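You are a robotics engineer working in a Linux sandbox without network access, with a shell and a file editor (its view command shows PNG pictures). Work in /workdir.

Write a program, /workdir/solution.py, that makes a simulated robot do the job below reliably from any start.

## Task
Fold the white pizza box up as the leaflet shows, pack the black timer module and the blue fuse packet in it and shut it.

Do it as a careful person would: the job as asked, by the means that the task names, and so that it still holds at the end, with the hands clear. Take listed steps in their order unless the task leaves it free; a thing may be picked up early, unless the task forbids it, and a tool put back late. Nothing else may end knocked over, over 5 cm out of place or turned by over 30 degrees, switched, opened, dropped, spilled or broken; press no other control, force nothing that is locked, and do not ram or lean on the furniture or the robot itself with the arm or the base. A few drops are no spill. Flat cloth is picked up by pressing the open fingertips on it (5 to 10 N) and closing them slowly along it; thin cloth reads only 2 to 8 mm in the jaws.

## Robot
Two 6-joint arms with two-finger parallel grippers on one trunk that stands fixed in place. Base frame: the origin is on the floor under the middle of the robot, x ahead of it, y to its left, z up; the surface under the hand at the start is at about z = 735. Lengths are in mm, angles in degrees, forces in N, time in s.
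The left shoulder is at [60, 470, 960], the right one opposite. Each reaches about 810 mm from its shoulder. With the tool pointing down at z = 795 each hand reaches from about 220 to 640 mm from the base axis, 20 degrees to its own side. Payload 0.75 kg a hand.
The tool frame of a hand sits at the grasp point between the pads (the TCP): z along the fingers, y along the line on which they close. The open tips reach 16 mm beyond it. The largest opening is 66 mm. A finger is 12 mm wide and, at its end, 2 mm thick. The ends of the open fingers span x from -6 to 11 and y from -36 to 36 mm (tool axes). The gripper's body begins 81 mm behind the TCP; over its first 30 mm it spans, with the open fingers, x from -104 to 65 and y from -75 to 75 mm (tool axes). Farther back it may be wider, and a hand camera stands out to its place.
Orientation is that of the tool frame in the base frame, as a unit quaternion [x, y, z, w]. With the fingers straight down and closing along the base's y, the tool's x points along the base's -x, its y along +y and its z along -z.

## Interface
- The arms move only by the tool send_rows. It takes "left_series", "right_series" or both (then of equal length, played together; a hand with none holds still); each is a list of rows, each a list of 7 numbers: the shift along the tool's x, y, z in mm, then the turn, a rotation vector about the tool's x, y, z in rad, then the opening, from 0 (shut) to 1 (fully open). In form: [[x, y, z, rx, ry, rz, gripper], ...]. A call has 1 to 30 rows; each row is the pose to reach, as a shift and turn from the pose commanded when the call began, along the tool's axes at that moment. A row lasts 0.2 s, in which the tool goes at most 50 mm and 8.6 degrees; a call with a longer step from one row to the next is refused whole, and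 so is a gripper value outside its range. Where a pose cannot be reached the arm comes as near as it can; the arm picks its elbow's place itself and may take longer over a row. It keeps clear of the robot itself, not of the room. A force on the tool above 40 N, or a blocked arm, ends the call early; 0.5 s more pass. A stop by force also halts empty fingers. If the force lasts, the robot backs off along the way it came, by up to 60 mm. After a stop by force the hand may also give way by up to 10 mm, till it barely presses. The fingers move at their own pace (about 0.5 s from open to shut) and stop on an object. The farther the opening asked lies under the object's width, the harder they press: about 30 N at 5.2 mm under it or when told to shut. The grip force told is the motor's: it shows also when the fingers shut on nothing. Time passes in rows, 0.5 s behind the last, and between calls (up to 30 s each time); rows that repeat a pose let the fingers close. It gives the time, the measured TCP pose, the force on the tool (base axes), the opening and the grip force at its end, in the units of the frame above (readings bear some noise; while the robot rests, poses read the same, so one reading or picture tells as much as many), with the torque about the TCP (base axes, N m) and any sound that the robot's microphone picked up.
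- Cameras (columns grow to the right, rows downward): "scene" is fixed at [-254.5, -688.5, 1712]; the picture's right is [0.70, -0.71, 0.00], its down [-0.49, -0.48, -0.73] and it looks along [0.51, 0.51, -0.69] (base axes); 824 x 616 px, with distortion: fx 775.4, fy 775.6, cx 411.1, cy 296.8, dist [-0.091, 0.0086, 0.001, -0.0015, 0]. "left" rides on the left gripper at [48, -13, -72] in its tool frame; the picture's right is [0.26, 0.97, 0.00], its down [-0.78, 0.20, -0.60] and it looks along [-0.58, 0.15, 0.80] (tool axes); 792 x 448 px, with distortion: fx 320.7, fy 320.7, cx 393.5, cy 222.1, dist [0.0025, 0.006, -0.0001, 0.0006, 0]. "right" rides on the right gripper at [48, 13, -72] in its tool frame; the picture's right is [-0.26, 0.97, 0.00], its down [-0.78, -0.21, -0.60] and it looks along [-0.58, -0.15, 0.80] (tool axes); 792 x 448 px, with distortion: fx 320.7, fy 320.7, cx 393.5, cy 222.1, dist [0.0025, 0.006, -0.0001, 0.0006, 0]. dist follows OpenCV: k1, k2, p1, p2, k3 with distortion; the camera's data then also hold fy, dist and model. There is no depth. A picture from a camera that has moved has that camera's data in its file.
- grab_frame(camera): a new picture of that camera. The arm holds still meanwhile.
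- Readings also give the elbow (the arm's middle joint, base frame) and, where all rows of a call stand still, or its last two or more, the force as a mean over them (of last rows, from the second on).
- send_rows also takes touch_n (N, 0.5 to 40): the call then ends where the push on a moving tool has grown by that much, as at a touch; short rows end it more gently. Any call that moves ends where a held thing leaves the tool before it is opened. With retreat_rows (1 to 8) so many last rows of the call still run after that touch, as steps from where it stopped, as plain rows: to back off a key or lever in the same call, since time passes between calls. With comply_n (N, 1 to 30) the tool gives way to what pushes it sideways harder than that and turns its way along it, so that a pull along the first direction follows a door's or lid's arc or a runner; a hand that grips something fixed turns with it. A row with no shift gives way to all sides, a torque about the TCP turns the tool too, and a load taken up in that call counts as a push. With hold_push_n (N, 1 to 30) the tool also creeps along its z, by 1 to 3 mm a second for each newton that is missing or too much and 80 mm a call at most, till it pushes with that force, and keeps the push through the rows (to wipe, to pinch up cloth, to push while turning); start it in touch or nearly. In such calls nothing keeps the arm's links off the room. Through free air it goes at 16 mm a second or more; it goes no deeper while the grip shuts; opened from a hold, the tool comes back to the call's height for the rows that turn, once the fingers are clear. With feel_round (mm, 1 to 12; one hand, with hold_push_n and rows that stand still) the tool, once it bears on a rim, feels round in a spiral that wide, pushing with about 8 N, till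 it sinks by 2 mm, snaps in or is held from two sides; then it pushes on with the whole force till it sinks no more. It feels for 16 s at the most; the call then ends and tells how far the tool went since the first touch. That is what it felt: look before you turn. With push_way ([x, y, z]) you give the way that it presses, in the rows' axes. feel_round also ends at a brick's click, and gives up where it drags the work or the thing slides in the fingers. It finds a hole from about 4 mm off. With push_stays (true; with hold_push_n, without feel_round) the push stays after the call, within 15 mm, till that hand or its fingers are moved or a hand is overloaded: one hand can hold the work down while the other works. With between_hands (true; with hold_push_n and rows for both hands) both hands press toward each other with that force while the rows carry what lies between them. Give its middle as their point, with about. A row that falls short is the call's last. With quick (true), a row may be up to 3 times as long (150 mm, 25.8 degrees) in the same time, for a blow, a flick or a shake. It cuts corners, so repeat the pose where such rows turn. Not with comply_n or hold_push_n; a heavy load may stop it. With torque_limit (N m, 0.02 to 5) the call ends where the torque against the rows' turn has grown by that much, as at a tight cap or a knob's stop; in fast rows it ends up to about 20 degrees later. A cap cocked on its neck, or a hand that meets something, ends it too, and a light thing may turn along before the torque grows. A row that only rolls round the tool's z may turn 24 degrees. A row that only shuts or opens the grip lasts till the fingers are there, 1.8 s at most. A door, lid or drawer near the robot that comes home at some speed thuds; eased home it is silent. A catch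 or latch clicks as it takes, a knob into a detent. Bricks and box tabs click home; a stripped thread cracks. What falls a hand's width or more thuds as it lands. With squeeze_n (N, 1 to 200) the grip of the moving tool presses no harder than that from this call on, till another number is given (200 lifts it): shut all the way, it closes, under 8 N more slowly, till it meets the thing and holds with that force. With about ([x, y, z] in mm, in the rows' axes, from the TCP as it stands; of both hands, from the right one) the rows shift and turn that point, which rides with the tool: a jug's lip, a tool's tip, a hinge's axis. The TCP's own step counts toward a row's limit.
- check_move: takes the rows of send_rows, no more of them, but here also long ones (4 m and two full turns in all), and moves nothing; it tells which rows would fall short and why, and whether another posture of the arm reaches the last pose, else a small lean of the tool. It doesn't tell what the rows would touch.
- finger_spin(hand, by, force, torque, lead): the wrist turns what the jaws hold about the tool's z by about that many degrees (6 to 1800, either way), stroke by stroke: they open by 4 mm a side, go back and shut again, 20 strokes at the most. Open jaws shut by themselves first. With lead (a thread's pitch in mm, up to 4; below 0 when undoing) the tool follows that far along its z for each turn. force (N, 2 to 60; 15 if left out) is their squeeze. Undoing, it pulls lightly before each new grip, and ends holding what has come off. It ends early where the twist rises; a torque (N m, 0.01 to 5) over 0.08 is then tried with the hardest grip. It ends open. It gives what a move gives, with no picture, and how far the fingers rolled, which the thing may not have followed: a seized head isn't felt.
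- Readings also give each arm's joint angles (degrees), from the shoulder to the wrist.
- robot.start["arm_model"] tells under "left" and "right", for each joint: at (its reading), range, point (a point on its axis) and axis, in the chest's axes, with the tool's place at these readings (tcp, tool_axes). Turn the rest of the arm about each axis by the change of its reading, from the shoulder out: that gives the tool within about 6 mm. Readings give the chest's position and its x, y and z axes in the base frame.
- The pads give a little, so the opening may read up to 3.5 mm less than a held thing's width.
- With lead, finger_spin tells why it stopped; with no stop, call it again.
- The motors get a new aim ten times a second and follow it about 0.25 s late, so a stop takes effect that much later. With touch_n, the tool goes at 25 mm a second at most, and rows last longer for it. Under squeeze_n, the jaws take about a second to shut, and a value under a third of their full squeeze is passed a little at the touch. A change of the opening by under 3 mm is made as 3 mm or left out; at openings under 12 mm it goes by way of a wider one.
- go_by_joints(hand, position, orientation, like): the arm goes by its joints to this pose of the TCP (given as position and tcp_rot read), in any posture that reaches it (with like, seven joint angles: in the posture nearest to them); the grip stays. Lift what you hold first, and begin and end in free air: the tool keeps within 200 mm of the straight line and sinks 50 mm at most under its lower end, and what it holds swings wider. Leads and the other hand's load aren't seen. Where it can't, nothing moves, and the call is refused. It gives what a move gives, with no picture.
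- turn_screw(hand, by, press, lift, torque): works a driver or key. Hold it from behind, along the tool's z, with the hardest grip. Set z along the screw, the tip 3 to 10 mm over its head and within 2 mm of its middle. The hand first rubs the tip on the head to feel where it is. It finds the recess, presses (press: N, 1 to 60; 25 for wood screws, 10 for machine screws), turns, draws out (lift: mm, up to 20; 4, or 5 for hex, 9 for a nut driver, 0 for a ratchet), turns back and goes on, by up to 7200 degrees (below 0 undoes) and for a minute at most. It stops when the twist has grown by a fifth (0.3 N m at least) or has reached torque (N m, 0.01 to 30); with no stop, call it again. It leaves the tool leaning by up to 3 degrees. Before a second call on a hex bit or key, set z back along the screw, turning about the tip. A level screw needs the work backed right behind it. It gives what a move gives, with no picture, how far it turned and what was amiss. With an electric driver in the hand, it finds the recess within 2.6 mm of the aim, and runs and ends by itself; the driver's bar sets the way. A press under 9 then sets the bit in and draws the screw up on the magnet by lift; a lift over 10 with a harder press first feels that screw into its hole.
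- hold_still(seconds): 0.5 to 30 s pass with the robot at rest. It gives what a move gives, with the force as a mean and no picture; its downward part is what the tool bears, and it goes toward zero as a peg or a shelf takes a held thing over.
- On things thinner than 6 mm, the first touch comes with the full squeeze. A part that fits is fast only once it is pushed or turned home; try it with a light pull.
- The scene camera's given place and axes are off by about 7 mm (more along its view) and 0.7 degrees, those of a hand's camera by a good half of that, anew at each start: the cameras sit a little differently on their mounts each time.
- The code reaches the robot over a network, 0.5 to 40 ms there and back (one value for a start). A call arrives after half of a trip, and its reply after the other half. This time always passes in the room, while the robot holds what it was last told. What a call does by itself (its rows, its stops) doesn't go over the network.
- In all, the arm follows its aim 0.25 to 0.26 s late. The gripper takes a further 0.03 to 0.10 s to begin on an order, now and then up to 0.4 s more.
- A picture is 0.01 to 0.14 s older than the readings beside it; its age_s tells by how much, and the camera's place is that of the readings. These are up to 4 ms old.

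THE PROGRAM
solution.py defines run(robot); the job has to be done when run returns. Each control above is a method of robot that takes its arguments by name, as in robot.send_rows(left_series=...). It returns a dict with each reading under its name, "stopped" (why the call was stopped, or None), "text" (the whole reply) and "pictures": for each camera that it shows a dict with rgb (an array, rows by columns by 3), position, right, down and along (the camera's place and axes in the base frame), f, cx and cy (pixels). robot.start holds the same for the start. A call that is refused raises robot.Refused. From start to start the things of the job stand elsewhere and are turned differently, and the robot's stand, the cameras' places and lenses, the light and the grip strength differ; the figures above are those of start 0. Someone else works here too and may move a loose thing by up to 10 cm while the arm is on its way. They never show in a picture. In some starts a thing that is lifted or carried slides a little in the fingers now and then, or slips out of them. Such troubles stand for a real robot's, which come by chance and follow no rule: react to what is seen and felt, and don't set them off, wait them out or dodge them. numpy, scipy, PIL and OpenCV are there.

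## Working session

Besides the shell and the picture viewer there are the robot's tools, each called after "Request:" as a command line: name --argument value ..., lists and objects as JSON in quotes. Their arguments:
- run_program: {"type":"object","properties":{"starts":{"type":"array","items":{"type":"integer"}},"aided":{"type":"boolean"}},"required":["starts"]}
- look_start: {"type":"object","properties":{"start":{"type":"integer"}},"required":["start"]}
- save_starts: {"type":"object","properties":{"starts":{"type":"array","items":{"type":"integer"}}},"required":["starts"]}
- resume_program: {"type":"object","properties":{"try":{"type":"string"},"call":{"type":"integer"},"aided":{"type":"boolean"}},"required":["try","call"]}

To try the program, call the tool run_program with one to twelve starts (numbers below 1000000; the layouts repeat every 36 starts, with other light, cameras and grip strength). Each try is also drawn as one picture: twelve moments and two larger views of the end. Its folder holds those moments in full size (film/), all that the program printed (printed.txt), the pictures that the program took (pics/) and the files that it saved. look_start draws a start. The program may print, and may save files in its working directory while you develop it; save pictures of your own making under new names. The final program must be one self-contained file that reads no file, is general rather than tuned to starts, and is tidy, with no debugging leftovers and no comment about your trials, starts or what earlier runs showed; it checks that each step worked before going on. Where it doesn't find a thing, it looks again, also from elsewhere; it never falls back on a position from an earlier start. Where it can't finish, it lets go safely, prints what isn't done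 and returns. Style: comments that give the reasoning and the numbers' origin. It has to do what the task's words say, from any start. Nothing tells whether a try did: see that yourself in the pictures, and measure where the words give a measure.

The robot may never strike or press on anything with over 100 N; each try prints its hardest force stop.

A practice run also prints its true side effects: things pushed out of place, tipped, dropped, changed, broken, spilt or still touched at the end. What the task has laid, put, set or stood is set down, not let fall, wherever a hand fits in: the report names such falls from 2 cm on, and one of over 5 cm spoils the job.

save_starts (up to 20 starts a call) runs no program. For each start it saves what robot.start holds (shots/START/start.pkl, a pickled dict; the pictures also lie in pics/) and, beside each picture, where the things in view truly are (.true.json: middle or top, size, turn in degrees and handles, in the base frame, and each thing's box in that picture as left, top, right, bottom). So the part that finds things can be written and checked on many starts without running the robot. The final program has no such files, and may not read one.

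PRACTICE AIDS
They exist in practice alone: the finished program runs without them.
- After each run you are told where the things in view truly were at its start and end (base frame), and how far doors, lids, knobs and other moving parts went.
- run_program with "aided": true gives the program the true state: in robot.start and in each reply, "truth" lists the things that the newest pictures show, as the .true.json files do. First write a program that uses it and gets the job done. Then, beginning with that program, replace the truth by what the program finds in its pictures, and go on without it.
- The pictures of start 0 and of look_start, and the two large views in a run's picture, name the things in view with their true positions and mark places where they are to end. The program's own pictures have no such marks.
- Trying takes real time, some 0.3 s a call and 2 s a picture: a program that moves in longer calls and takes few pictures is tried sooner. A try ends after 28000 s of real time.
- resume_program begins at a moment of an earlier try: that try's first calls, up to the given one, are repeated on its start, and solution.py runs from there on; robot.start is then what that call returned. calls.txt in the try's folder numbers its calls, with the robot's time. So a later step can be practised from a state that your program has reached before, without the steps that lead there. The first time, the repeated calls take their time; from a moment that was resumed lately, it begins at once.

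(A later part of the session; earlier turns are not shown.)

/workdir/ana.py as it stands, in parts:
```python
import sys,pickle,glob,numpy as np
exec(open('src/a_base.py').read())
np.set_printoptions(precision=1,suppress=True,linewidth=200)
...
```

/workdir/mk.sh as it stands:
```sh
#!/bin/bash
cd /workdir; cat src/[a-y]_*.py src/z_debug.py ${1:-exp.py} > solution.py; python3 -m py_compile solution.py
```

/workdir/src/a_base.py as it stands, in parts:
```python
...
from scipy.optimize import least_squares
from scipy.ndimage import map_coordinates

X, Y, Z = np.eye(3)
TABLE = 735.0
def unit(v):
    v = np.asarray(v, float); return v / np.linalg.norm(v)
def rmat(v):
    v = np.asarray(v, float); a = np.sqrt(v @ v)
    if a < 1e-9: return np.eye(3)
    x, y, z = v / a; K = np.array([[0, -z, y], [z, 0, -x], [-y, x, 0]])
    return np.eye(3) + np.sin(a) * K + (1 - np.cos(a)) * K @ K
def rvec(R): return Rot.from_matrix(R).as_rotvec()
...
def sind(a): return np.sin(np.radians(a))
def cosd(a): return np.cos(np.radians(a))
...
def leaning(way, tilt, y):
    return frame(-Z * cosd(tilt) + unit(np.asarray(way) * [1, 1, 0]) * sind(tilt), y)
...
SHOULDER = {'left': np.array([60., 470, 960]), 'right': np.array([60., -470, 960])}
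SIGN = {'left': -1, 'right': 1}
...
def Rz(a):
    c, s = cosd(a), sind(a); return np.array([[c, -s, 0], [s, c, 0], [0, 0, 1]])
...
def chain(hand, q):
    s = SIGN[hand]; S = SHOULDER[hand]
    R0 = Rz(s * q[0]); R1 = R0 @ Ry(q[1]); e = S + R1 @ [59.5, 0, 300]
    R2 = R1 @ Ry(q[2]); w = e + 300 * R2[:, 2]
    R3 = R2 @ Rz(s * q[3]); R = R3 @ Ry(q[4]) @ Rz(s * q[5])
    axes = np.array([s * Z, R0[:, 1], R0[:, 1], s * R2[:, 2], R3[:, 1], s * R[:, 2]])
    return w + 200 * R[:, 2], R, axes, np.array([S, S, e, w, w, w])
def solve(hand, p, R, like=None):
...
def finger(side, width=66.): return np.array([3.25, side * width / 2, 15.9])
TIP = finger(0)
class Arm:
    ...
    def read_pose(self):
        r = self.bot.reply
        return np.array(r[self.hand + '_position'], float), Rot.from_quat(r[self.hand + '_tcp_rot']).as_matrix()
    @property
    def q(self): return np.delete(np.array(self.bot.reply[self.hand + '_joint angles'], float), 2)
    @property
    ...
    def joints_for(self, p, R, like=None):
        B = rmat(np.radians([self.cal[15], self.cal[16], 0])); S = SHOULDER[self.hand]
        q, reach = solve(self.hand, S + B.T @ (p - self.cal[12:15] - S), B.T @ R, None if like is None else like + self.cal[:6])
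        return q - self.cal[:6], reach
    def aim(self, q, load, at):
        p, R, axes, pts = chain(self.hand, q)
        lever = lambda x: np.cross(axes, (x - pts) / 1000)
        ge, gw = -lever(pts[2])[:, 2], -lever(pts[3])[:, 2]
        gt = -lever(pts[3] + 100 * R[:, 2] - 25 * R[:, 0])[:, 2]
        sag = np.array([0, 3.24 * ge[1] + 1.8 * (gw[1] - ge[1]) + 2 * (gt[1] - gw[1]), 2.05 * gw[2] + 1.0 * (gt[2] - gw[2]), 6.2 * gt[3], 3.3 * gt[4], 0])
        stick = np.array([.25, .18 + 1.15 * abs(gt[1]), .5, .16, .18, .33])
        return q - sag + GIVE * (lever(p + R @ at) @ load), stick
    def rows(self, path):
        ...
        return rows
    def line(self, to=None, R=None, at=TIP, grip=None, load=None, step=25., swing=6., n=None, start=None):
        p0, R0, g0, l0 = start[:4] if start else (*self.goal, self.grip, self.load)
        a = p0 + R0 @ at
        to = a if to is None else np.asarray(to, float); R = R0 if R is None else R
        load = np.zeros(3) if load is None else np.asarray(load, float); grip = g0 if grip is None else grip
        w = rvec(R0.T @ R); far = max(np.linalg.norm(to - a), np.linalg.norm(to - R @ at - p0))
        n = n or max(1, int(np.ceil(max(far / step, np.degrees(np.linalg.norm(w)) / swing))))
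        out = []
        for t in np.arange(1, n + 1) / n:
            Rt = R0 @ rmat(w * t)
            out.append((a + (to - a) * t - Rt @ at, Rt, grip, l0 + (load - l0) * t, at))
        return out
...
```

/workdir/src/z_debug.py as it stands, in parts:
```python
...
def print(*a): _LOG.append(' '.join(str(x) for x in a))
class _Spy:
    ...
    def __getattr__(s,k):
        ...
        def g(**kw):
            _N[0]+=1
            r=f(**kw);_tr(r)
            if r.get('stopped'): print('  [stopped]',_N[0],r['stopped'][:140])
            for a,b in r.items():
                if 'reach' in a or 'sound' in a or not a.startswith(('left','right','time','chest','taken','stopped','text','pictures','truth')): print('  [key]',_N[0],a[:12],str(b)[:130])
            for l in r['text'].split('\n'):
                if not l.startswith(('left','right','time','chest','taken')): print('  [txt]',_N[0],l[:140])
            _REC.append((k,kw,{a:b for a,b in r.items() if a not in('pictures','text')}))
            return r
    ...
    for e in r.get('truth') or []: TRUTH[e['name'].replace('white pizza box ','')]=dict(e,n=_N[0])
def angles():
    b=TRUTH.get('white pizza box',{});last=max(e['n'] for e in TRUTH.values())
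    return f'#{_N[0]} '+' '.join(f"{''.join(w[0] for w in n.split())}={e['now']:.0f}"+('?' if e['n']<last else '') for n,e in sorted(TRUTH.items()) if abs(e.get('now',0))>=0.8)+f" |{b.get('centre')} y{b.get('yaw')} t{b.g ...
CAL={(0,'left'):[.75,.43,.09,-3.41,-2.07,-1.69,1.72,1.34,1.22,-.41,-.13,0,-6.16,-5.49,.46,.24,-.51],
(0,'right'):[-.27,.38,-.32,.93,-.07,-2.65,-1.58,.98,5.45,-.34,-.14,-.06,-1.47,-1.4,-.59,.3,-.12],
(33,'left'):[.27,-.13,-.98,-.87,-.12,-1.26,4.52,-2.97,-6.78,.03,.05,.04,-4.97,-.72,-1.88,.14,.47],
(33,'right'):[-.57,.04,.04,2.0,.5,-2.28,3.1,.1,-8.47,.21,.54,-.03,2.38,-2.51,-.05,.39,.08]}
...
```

```bash
cd /workdir; python3 - <<'E'
s=open('src/a_base.py').read()
a=s.index("    def line(self")
s=s[:a]+'''    def path(self): return Path(self)
    def spheres(self, pose=None, width=None):
        p, R = pose or self.goal
        return hand_spheres(self.hand, p, R, self.grip * 66 if width is None else width)
    def fit(self, p, R, like=None):
        """Joints for a pose, and how many mm or degrees it stays inside reach and joint limits."""
        q, reach = self.joints_for(p, R, like)
        return q, min(REACH - reach, *(q - LIMITS[0]), *(LIMITS[1] - q))
    def resync(self):
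        p, R = self.pose(); self.trim[:] = 0; self.way[:] = 0; self.goal = p, R; self.load = np.zeros(3)
        self.last = self.aim(self.q, self.load, TIP)[0]
        self.cp, self.cR = chain(self.hand, self.last)[:2]
        self.bot.take(self.bot.robot.go_by_joints(hand=self.hand, position=self.cp.tolist(), orientation=Rot.from_matrix(self.cR).as_quat().tolist(), like=np.insert(self.q, 2, 0).tolist()))
    def settle(self, at=TIP, tol=1.0, tries=3):
        for _ in range(tries):
            p, R = self.goal
            if np.linalg.norm(self.point(at) - p - R @ at) < tol: break
            e = self.joints_for(p, R, self.q)[0] - self.q
            off = np.abs(e) > 0.09
            self.trim += np.where(off & (np.sign(e) * self.way > 0.9), np.clip(e, -.5, .5), 0)
            self.way = np.where(off, np.sign(e), self.way)
            self.bot.play({self: [(p, R, self.grip, self.load, at)]})

REACH = 588.
LIMITS = np.array([[-170, -100, 6, -170, -100, -170], [170, 68, 174, 170, 120, 170]])
def hand_spheres(hand, p, R, width):
    S = [(x, y, -93, 20) for x in (-17, 17) for y in (-58, -29, 0, 29, 58)]
    S += [(-82, 0, -120, 30), (-45, 0, -130, 22), (50, 13 * SIGN[hand], -77, 17), (0, 0, -130, 30), (0, 0, -168, 32)]
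    S += [(x, s * (width / 2 + y), z, r) for s in (-1, 1) for x, y, z, r in ((0, 17, -55, 24), (0, 11, -30, 16), (2, 6, -10, 10))]
    S = np.array(S, float); S[:, :3] = p + S[:, :3] @ R.T
    wrist, elbow = chain(hand, solve(hand, p, R)[0])[3][[3, 2]]
    return np.vstack([S, [[*(wrist + (elbow - wrist) * t), 40] for t in (0, .2, .4, .6)]])
def gap(A, B):
    if not len(A) or not len(B): return 99.
    return (cdist(A[:, :3], B[:, :3]) - A[:, 3:] - B[:, 3]).min()
def room_gap(S):
    plate = np.hypot(np.maximum(S[:, 0] - 180, 0), np.maximum(S[:, 2] - 838, 0))
    return (np.minimum(plate, S[:, 2] - TABLE + 10) - S[:, 3]).min()
def low_corner(R):
    c = np.array([[x, y, 15.9] for x in (-1.76, 8.25) for y in (-1.5, 1.5)])
    h = c @ R[2]; return c[h < h.min() + .2].mean(0)

class Path(list):
    def __init__(self, arm):
        self.arm = arm; self.end = (*arm.goal, arm.grip, arm.load, TIP)
    def add(self, point, R=None, at=None, grip=None, load=(0, 0, 0)):
        p0, R0, g0, l0, a0 = self.end
        R = R0 if R is None else R; at = a0 if at is None else at
        self.end = (point - R @ at, R, g0 if grip is None else grip, np.asarray(load, float), at)
        self.append(self.end); return self
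    def to(self, point=None, R=None, at=None, grip=None, load=(0, 0, 0), step=25., n=None):
        p0, R0, g0, l0, a0 = self.end; at = a0 if at is None else at
        a = p0 + R0 @ at; b = a if point is None else np.asarray(point, float); R = R0 if R is None else R
        w = rvec(R0.T @ R); far = max(np.linalg.norm(b - a), np.linalg.norm(b - R @ at - p0))
        n = n or max(1, int(np.ceil(max(far / step, np.degrees(np.linalg.norm(w)) / 5.5))))
        for t in np.arange(1, n + 1) / n:
            self.add(a + (b - a) * t, R0 @ rmat(w * t), at, grip, l0 + (np.asarray(load) - l0) * t)
        return self
    def by(self, d, **k):
        p, R, _, _, at = self.end; at = k.get('at', at); return self.to(p + R @ at + d, **k)
    def wait(self, n):
        self.extend([self.end] * n); return self
    def over(self, point, R, at=TIP, grip=None, high=75.):
        """Up, across and down again; the wrist turns as it would between the two postures."""
        arm = self.arm; arm.trim[:] = 0
        p0, R0 = self.end[:2]; a = p0 + R0 @ TIP; b = point - R @ at + R @ TIP
        a[2] = max(a[2], TABLE + high); b[2] = max(b[2], TABLE + high)
        self.to(a, at=TIP)
        q0 = arm.joints_for(a - R0 @ TIP, R0, arm.q)[0]; q1 = arm.joints_for(b - R @ TIP, R)[0]
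        roll = (q1[5] - q0[5]) + (q1[3] - q0[3]) * cosd((q0[4] + q1[4]) / 2) - (q1[0] - q0[0])
        lean = rmat(np.cross(R0[:, 2], R[:, 2]) / max(np.sinc(np.arccos(np.clip(R0[:, 2] @ R[:, 2], -1, 1)) / np.pi), 1e-6))
        twist = np.degrees(rvec((lean @ R0).T @ R)[2]); twist += 360 * round((SIGN[arm.hand] * roll - twist) / 360)
        w = rvec(lean); n = int(max(1, np.ceil(max(np.linalg.norm(b - a) / 30, np.hypot(np.degrees(np.linalg.norm(w)), twist) / 6.5))))
        for t in np.arange(1, n + 1) / n: self.add(a + (b - a) * t, rmat(w * t) @ R0 @ Rz(twist * t), TIP, grip)
        return self.to(point, R, at)
    def play(self, *others, **opt): return self.arm.bot.play({p.arm: p for p in (self, *others) if len(p)}, **opt)

class Bot:
    def __init__(self, robot):
        self.robot = robot; self.reply = dict(robot.start); self.sounds = []
        self.left, self.right = Arm(self, 'left'), Arm(self, 'right')
    def other(self, arm): return self.right if arm is self.left else self.left
    def take(self, reply):
        self.reply.update(reply); return reply
    def play(self, paths, **opt):
        n = max(map(len, paths.values()))
        paths = {a: list(p) + [p[-1]] * (n - len(p)) for a, p in paths.items()}
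        for i in range(0, n, 30):
            r = self.take(self.robot.send_rows(**{a.hand + '_series': a.rows(p[i:i + 30]) for a, p in paths.items()}, **opt))
            if r['stopped']:
                for a in paths:
                    a.cp, a.cR = a.read_pose(); a.goal = a.pose(); a.load = np.zeros(3); a.last = None; a.way[:] = 0
                break
        return r
    def hold(self, seconds): self.take(self.robot.hold_still(seconds=seconds))
    def grab(self, name): return self.robot.grab_frame(camera=name)['pictures'][name]
'''
s=s.replace("from scipy.ndimage import map_coordinates","from scipy.ndimage import map_coordinates\nfrom scipy.spatial.distance import cdist")
open('src/a_base.py','w').write(s)
E
cat > src/b_box.py <<'E'

def both_halves(points): return points + [(-u, v) for u, v in points[::-1]]
# name: (parent, point on the crease, direction from the crease to the free edge, outline)
PANELS = {
    'base': (None, (0, 0), (0, 0), both_halves([(91.5, -61.5), (91.5, 61.5)])),
    'front': ('base', (0, -61.5), (0, -1), both_halves([(92.8, -104.5), (92.8, -61.5)])),
    'top': ('front', (0, -104.5), (0, -1), both_halves([(88.9, -111.3), (88.9, -104.5)])),
    'inner': ('top', (0, -111.3), (0, -1), both_halves([(33, -152.3), (34, -155.3), (67, -155.3), (68, -152.3), (85.4, -152.3), (88.5, -111.3)])),
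    'back': ('base', (0, 61.5), (0, 1), both_halves([(91.45, 61.5), (91.45, 104.7)])),
    'lid': ('back', (0, 104.7), (0, 1), both_halves([(87.9, 104.7), (87.9, 217.7)])),
    'flap': ('lid', (0, 217.7), (0, 1), both_halves([(82.3, 217.7), (70.8, 252.2)]))}
for s, tag in ((-1, '-'), (1, '+')):
    for name, parent, crease, way, outline in (
            ('side', 'base', (91.5, 0), (1, 0), [(91.5, -58.4), (134.3, -58.4), (134.3, 58.4), (91.5, 58.4)]),
            ('front ear', 'side' + tag, (113.3, -58.2), (0, -1), [(94.5, -114.1), (122.3, -114.1), (132.2, -94), (132.2, -58.2), (94.5, -58.2)]),
            ('back ear', 'side' + tag, (113.3, 58.2), (0, 1), [(94.5, 58.2), (132.3, 58.2), (132.3, 88.5), (122.5, 108.4), (94.5, 108.4)]),
            ('wing', 'lid', (86.9, 173), (1, 0), [(86.9, 110.3), (94, 111.5), (100.6, 116.2), (109.3, 126.3), (116.3, 137.9), (121.9, 149.5), (121.9, 197.3), (86.9, 211.2)])):
        PANELS[name + tag] = (parent, (s * crease[0], crease[1]), (s * way[0], way[1]), [(s * u, v) for u, v in outline][::s])
CARD = 3.0

class Box:
    def __init__(self, x, y, yaw, angles=None):
        self.place = np.array([x, y, yaw], float); self.angle = dict.fromkeys(PANELS, 0.); self.angle.update(angles or {})
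    def copy(self, place=None, **angles): return Box(*(self.place if place is None else place), {**self.angle, **angles})
    @property
    def U(self): return Rz(self.place[2])[:, 0]
    @property
    def V(self): return Rz(self.place[2])[:, 1]
    def at(self, u, v, h=0.): return np.array([*self.place[:2], TABLE]) + Rz(self.place[2]) @ [u, v, h]
    def local(self, p): return (p - self.at(0, 0)) @ Rz(self.place[2])
    def frames(self):
        F = {'base': (Rz(self.place[2]), self.at(0, 0, CARD / 2))}
        for name, (parent, crease, way, _) in PANELS.items():
            if parent:
                R, t = F[parent]; c = np.array([*crease, 0.])
                Q = R @ rmat(np.array([way[1], -way[0], 0.]) * np.radians(self.angle[name]))
                F[name] = Q, t + R @ c - Q @ c
        return F
    def crease(self, name):
        """Middle of a crease, the way its panel points when unfolded, and the panel's depth."""
        parent, crease, way, outline = PANELS[name]; R, t = self.frames()[parent]
        return t + R @ [*crease, 0], R @ [*way, 0], ((np.array(outline) - crease) @ way).max()
    def standing(self, skip=()):
        """Small spheres that cover whatever stands up from the table."""
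        P = np.vstack([t + GRID[n] @ R.T for n, (R, t) in self.frames().items() if n not in skip])
        P = P[P[:, 2] > TABLE + 8]; return np.column_stack([P, np.full(len(P), 3.)])
def panel_grid(outline):
    o = np.array(outline, 'f4'); lo, hi = o.min(0), o.max(0)
    g = [(u, v, 0) for u in np.linspace(lo[0], hi[0], int((hi - lo)[0] / 12) + 2) for v in np.linspace(lo[1], hi[1], int((hi - lo)[1] / 12) + 2)
         if cv2.pointPolygonTest(o, (u, v), True) > -1]
    return np.array(g)
GRID = {n: panel_grid(p[3]) for n, p in PANELS.items()}
E
cat > src/d_ops.py <<'E'

class Job:
    def __init__(self, robot):
        self.bot = Bot(robot); self.L, self.R = self.bot.left, self.bot.right
        self.box = None; self.edge = 250.

    def outward(self, arm, point): return unit((point - SHOULDER[arm.hand]) * [1, 1, 0])

    def pressing_pose(self, arm, points, avoid, cards, tilts=(20, 30, 40), fan=(-90, -60, -30, 0, 30, 60, 90)):
        """The way to lean the shut hand on these points that best keeps clear of the rest."""
        best = (-1e9, None, None); out = self.outward(arm, points[0])
        for tilt in tilts:
            for az in fan:
                way = Rz(az) @ out
                for roll in (0, -45, 45, -90, 90):
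                    R = leaning(way, tilt, np.cross(Z, way)) @ Rz(roll); at = low_corner(R); clear = 30.
                    for point, others, card in zip(points, avoid, cards):
                        p = point - R @ at; q, margin = arm.fit(p, R); S = arm.spheres((p, R), 0)
                        clear = min(clear, margin + 15, abs(q[4]) + 10, room_gap(S) + 10, gap(S, others), gap(S, card) + 10)
                    score = clear - abs(az) / 20 - abs(roll) / 30 - abs(tilt - 25) / 8
                    if score > best[0]: best = score, R, clear
        return best[1], best[2]

    def press(self, arm, point, R, force):
        at = low_corner(R)
        return arm.path().over(point + Z * 10, R, at, grip=0).to(point, load=-Z * force, n=4)

    def park(self, arm):
        s = -SIGN[arm.hand]; p = np.array([330., 330 * s, TABLE + 130]); out = self.outward(arm, p)
        return arm.path().over(p, leaning(out, 5, np.cross(Z, out)))

    GRABS = [('lid', 0, 165), ('lid', -60, 185), ('lid', 60, 185), ('back', -65, 83), ('back', 65, 83), ('side-', -113, 0), ('side+', 113, 0),
             ('front', 0, -85), ('front', -65, -85), ('front', 65, -85), ('base', 0, -15), ('base', -40, 0), ('base', 40, 0)]
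    def slide(self, goal, tol=8.):
        goal = np.array(goal, float)
        for _ in range(8):
            box = self.see(); move = goal - box.place; move[2] = (move[2] + 180) % 360 - 180
            if np.hypot(*move[:2]) < tol and abs(move[2]) < tol / 2: return
            best = None
            for part in (1, .7, .45, .25):
                boxes = [box.copy(box.place + move * part * t) for t in (0, .5, 1)]
                tracks = [np.array([b.at(u, v, CARD) for b in boxes]) for n, u, v in self.GRABS if abs(box.angle[n]) < 25]
                tracks = [t for t in tracks if t[:, 0].min() > self.edge + 15]
                ok = {a: [t for t in tracks if np.linalg.norm((t - SHOULDER[a.hand])[:, :2], axis=1).max() < 670] for a in (self.L, self.R)}
                pairs = [(min(np.linalg.norm(a[0] - b[0]), 260) + (a - b)[:, 1].min(), a, b) for a in ok[self.L] for b in ok[self.R] if (a - b)[:, 1].min() > 110]
                if pairs: best = max(pairs, key=lambda p: p[0]); break
            cards = [b.standing() for b in boxes]; none = [np.zeros((0, 4))] * 3
            RL, cl = self.pressing_pose(self.L, best[1], none, cards, fan=(-30, 0, 30))
            RR, cr = self.pressing_pose(self.R, best[2], [self.L.spheres((p - RL @ TIP, RL), 0) for p in best[1]], cards, fan=(-30, 0, 30))
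            print('slide', move, part, box.local(best[1][0]), box.local(best[2][0]), round(cl), round(cr))
            N = 9
            self.press(self.L, best[1][0], RL, N).play(self.press(self.R, best[2][0], RR, N))
            n = int(max(np.linalg.norm(t[2] - t[0]) for t in best[1:]) / 8) + 2; paths = []
            for arm, R, track in ((self.L, RL, best[1]), (self.R, RR, best[2])):
                spot = box.local(track[0]); path = arm.path(); last = track[0]
                for t in np.arange(1, n + 1) / n:
                    p = box.copy(box.place + move * part * t).at(*spot); d = p - last; last = p
                    path.add(p, R, low_corner(R), load=-Z * N + d / max(np.linalg.norm(d), 2) * N * .35)
                paths.append(path.to(load=-Z * N, n=1).to(n=2).by(Z * 40))
            paths[0].play(paths[1])

    def fold_flat(self, name, arm, spot, dwell=2., push=12., stiff=1.):
        holder = self.bot.other(arm); box = self.box
        H, d, depth = box.crease(name)
        def pose(a, sign):
            r, n = d * cosd(a) + Z * sind(a), Z * cosd(a) - d * sind(a)
            tilt = np.interp(a, [90, 172], [6, 28]); R = leaning(-d, tilt, sign * d)
            under = np.interp(a, [0, 25, 70], [0, 2, 11])
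            tip = H + r * depth - n * CARD / 2 + R[:, 2] * under if a < 85 else H + r * (depth - 11) - n * CARD / 2
            along = np.interp(a, [0, 25, 60], [push, push, 0]); across = stiff * np.interp(a, [0, 12, 40, 172], [0, 2.5, 4, 6])
            return tip, R, finger(sign), 1., n * across - r * along
        def swept(sign): return np.vstack([arm.spheres((t - R @ f, R), 66) for t, R, f, _, _ in (pose(a, sign) for a in (0, 60, 90, 130, 172))])
        options = []
        for sign in (1, -1):
            S = swept(sign); t, R, f, _, _ = pose(0, sign); q, margin = arm.fit(t - R @ f, R)
            RH, clear = self.pressing_pose(holder, [box.at(*spot, CARD)], [S], [np.vstack([box.standing(), box.copy(**{name: 90}).standing()])])
            options.append((min(clear, margin + 15, room_gap(S) + 10) - abs(q[5]) / 20, sign, RH, (round(clear), round(margin), round(room_gap(S)))))
        _, sign, RH, info = max(options, key=lambda o: o[0]); print('fold', name, [o[3] for o in options], sign, arm.hand)
        N = 15
        self.press(holder, box.at(*spot, CARD), RH, N).play(arm.path().over(H + d * (depth + 6) + Z * 45, *pose(0, sign)[1:4]))
        box = self.see(arm); H, d, depth = box.crease(name)
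        def run(path):
            back = holder.path()
            for row in path: back.add(holder.goal[0] + RH @ low_corner(RH), RH, low_corner(RH), load=-Z * N - .8 * row[3] * [1, 1, 0])
            path.play(back)
        def log(s): b = self.see(arm); print(' ', s, box.local(arm.point(finger(sign))), arm.force, angles())
        tip, R, f, _, load = pose(0, sign)
        arm.path().to(tip + d * 5 + Z * 10, R, f).play(); arm.settle(f)
        def touch(path): return path.to(tip + d * 3, at=f, load=-Z * 1.5, n=3).to(tip, load=load - Z * .7, n=4)
        path = touch(arm.path())
        for a in (2, 4, 6, 8, 10, 11): path.add(*pose(a, sign))
        run(path.wait(8)); log('first')
        run(arm.path().to(pose(11, sign)[0] + d * 4, at=f, n=3)); log('let go')
        path = touch(arm.path())
        for a in (2, 4, 7, 10, 14, 18, 24): path.add(*pose(a, sign))
        run(path); log('24')
        if self.box.angle[name] < 12: raise Exception('slipped')
        for stage in ((30, 37, 45, 53, 61), (70, 80, 90), (100, 110, 120, 130, 140, 150)):
            path = arm.path()
            for a in stage: path.add(*pose(a, sign))
            run(path); log(f'{a} {box.local(pose(a, sign)[0])}')
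        path = arm.path().add(*pose(160, sign)).add(*pose(170, sign)).to(load=-Z * 12, n=2).wait(int(dwell * 5))
        run(path); log('flat')
        path = arm.path().to(at=f, n=1)
        for a in range(160, 60, -12): path.add(*pose(a, sign)[:4])
        run(path.by(Z * 45)); log('free')
        holder.path().to(n=2).by(Z * 70).play()
E
python3 - <<'E'
s=open('/workdir/src/z_debug.py').read()
a=s.index("def angles()");b=s.index("CAL=")
s=s[:a]+'''TN={'white pizza box':('base',0,0),'front wall':('front',0,-83.2),'wall top':('top',0,-108.2),'inner wall':('inner',0,-132.5),'back wall':('back',0,83.3),'lid':('lid',0,161.3),'lid flap':('flap',0,234.9)}
for w,s,t in(('left',-1,'-'),('right',1,'+')):
    TN.update({w+' side':('side'+t,s*113.2,0),w+' front ear':('front ear'+t,s*113,-85.3),w+' back ear':('back ear'+t,s*113,82.6),w+' lid wing':('wing'+t,s*102.7,164)})
def true_box():
    last=max(e['n'] for e in TRUTH.values());b=TRUTH['white pizza box']
    box=Box(*b['centre'][:2],b['yaw'],{TN[n][0]:e['now'] for n,e in TRUTH.items() if n in TN and 'now' in e})
    use=[n for n,e in TRUTH.items() if n in TN and e['n']>=last-1]
    def res(x):
        F=box.copy(x).frames();return np.concatenate([(F[TN[n][0]][1]+F[TN[n][0]][0]@[*TN[n][1:],0]-TRUTH[n]['centre'])[:2] for n in use]+[(x-box.place)*.05])
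    return box.copy(least_squares(res,box.place,loss='soft_l1').x)
def angles():
    b=true_box();last=max(e['n'] for e in TRUTH.values());old={TN[n][0] for n,e in TRUTH.items() if n in TN and e['n']<last-1}
    t=TRUTH['white pizza box'].get('tilt')
    return f'#{_N[0]} '+' '.join(f"{''.join(w[0] for w in n.split()) if ' ' in n else n[:2]}{n[-1] if n[-1] in '+-' else ''}={a:.0f}"+('?' if n in old else '') for n,a in b.angle.items() if abs(a)>=1.5)+f" |{b.place}"+(f' t{t}' if t else '')
def true_see(self,arm=None):
    if arm: self.bot.grab(arm.hand)
    self.bot.grab('scene');self.box=true_box();return self.box
def cheat(robot,start=33):
    Job.see=true_see;J=Job(robot)
    for A in(J.L,J.R): A.cal=np.array(CAL[start,A.hand],float);A.goal=A.pose()
    return J
'''+s[b:]
open('/workdir/src/z_debug.py','w').write(s)
E
cat > exp.py <<'E'
def main(robot):
    J=cheat(robot);J.edge=245
    J.slide((400,80,30));print(angles())
    J.fold_flat('side+',J.L,(0,0))
    J.fold_flat('side-',J.R,(0,0))
    J.park(J.L).play(J.park(J.R));J.see();print(angles())
E
./mk.sh
cat > dry.py <<'E'
# kinematic dry run of solution.py: catches Python errors and over-long rows
import pickle,sys,json,numpy as np
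src=open('solution.py').read();G={};exec(src,G)
Rot=G['Rot']
class Fake:
    Refused=Exception
    def __init__(s):
        s.start=pickle.load(open('shots/33/start.pkl','rb'));d=json.load(open('shots/33/pics/000_scene.true.json'));s.start['truth']=d if isinstance(d,list) else d['things']
        s.r={k:v for k,v in s.start.items() if k not in('pictures','truth')};s.r['stopped']=None;s.r['text']=''
        s.c={h:(np.array(s.r[h+'_position']),Rot.from_quat(s.r[h+'_tcp_rot']).as_matrix()) for h in('left','right')}
    def put(s,h,p,R):
        q0=np.delete(np.array(s.r[h+'_joint angles']),2);q,reach=G['solve'](h,p,R,q0)
        if reach>603 or np.any(q<G['LIMITS'][0]-4) or np.any(q>G['LIMITS'][1]+4): G['print']('!! limit',G['_N'][0],h,round(reach),q)
        s.r[h+'_joint angles']=list(np.insert(q,2,0));s.r[h+'_position']=list(p);s.r[h+'_tcp_rot']=Rot.from_matrix(R).as_quat()
    def send_rows(s,**k):
        for h in('left','right'):
            if h+'_series' in k:
                p,R=s.c[h];lp,lR=p,R
                for i,row in enumerate(k[h+'_series']):
                    a,A=p+R@row[:3],R@G['rmat'](row[3:6])
                    if np.linalg.norm(a-lp)>50 or np.linalg.norm(G['rvec'](lR.T@A))>.15: G['print']('!! step',G['_N'][0],h,i,np.linalg.norm(a-lp),np.degrees(G['rvec'](lR.T@A)))
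                    lp,lR=a,A;s.put(h,a,A)
                s.c[h]=a,A
        return dict(s.r)
    def hold_still(s,**k): return dict(s.r)
    def go_by_joints(s,**k): return dict(s.r)
    def grab_frame(s,camera): return dict(pictures=s.start['pictures'],text='',stopped=None)
G['DRY']=True
G['run'](Fake());print('\n'.join(l[:170] for l in G['_LOG'][:int(sys.argv[1]) if len(sys.argv)>1 else 40]))
E
python3 dry.py
```

```text
Traceback (most recent call last):
  File "<string>", line 416, in run
  File "<string>", line 422, in main
  File "<string>", line 356, in fold_flat
Exception: slipped

  [txt] 1 
slide [-0.7 40.9 33.4] 1 [ 60. 185.   3.] [  0. -85.   3.] 29 30
  [key] 2 arm_model {'left': {'at': [55.17, 31.54, 0.01, 60.03, -0.04, 89.81, 54.97], 'range': [[-175.0, 175.0], [-104.0, 70.0], [0.0, 0.0], [2.0, 178
  [txt] 2 
  [key] 3 arm_model {'left': {'at': [55.17, 31.54, 0.01, 60.03, -0.04, 89.81, 54.97], 'range': [[-175.0, 175.0], [-104.0, 70.0], [0.0, 0.0], [2.0, 178
  [txt] 3 
  [txt] 4 
slide [-0.7 40.9 33.4] 1 [ 60. 185.   3.] [  0. -85.   3.] 29 30
  [key] 5 arm_model {'left': {'at': [55.17, 31.54, 0.01, 60.03, -0.04, 89.81, 54.97], 'range': [[-175.0, 175.0], [-104.0, 70.0], [0.0, 0.0], [2.0, 178
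  [txt] 5 
  [key] 6 arm_model {'left': {'at': [55.17, 31.54, 0.01, 60.03, -0.04, 89.81, 54.97], 'range': [[-175.0, 175.0], [-104.0, 70.0], [0.0, 0.0], [2.0, 178
  [txt] 6 
  [txt] 7 
slide [-0.7 40.9 33.4] 1 [ 60. 185.   3.] [  0. -85.   3.] 29 30
  [key] 8 arm_model {'left': {'at': [55.17, 31.54, 0.01, 60.03, -0.04, 89.81, 54.97], 'range': [[-175.0, 175.0], [-104.0, 70.0], [0.0, 0.0], [2.0, 178
  [txt] 8 
  [key] 9 arm_model {'left': {'at': [55.17, 31.54, 0.01, 60.03, -0.04, 89.81, 54.97], 'range': [[-175.0, 175.0], [-104.0, 70.0], [0.0, 0.0], [2.0, 178
  [txt] 9 
  [txt] 10 
slide [-0.7 40.9 33.4] 1 [ 60. 185.   3.] [  0. -85.   3.] 29 30
  [key] 11 arm_model {'left': {'at': [55.17, 31.54, 0.01, 60.03, -0.04, 89.81, 54.97], 'range': [[-175.0, 175.0], [-104.0, 70.0], [0.0, 0.0], [2.0, 178
  [txt] 11 
  [key] 12 arm_model {'left': {'at': [55.17, 31.54, 0.01, 60.03, -0.04, 89.81, 54.97], 'range': [[-175.0, 175.0], [-104.0, 70.0], [0.0, 0.0], [2.0, 178
  [txt] 12 
  [txt] 13 
slide [-0.7 40.9 33.4] 1 [ 60. 185.   3.] [  0. -85.   3.] 29 30
  [key] 14 arm_model {'left': {'at': [55.17, 31.54, 0.01, 60.03, -0.04, 89.81, 54.97], 'range': [[-175.0, 175.0], [-104.0, 70.0], [0.0, 0.0], [2.0, 178
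  [txt] 14 
  [key] 15 arm_model {'left': {'at': [55.17, 31.54, 0.01, 60.03, -0.04, 89.81, 54.97], 'range': [[-175.0, 175.0], [-104.0, 70.0], [0.0, 0.0], [2.0, 178
  [txt] 15 
  [txt] 16 
slide [-0.7 40.9 33.4] 1 [ 60. 185.   3.] [  0. -85.   3.] 29 30
  [key] 17 arm_model {'left': {'at': [55.17, 31.54, 0.01, 60.03, -0.04, 89.81, 54.97], 'range': [[-175.0, 175.0], [-104.0, 70.0], [0.0, 0.0], [2.0, 178
  [txt] 17 
  [key] 18 arm_model {'left': {'at': [55.17, 31.54, 0.01, 60.03, -0.04, 89.81, 54.97], 'range': [[-175.0, 175.0], [-104.0, 70.0], [0.0, 0.0], [2.0, 178
  [txt] 18 
  [txt] 19 
slide [-0.7 40.9 33.4] 1 [ 60. 185.   3.] [  0. -85.   3.] 29 30
  [key] 20 arm_model {'left': {'at': [55.17, 31.54, 0.01, 60.03, -0.04, 89.81, 54.97], 'range': [[-175.0, 175.0], [-104.0, 70.0], [0.0, 0.0], [2.0, 178
  [txt] 20 
```

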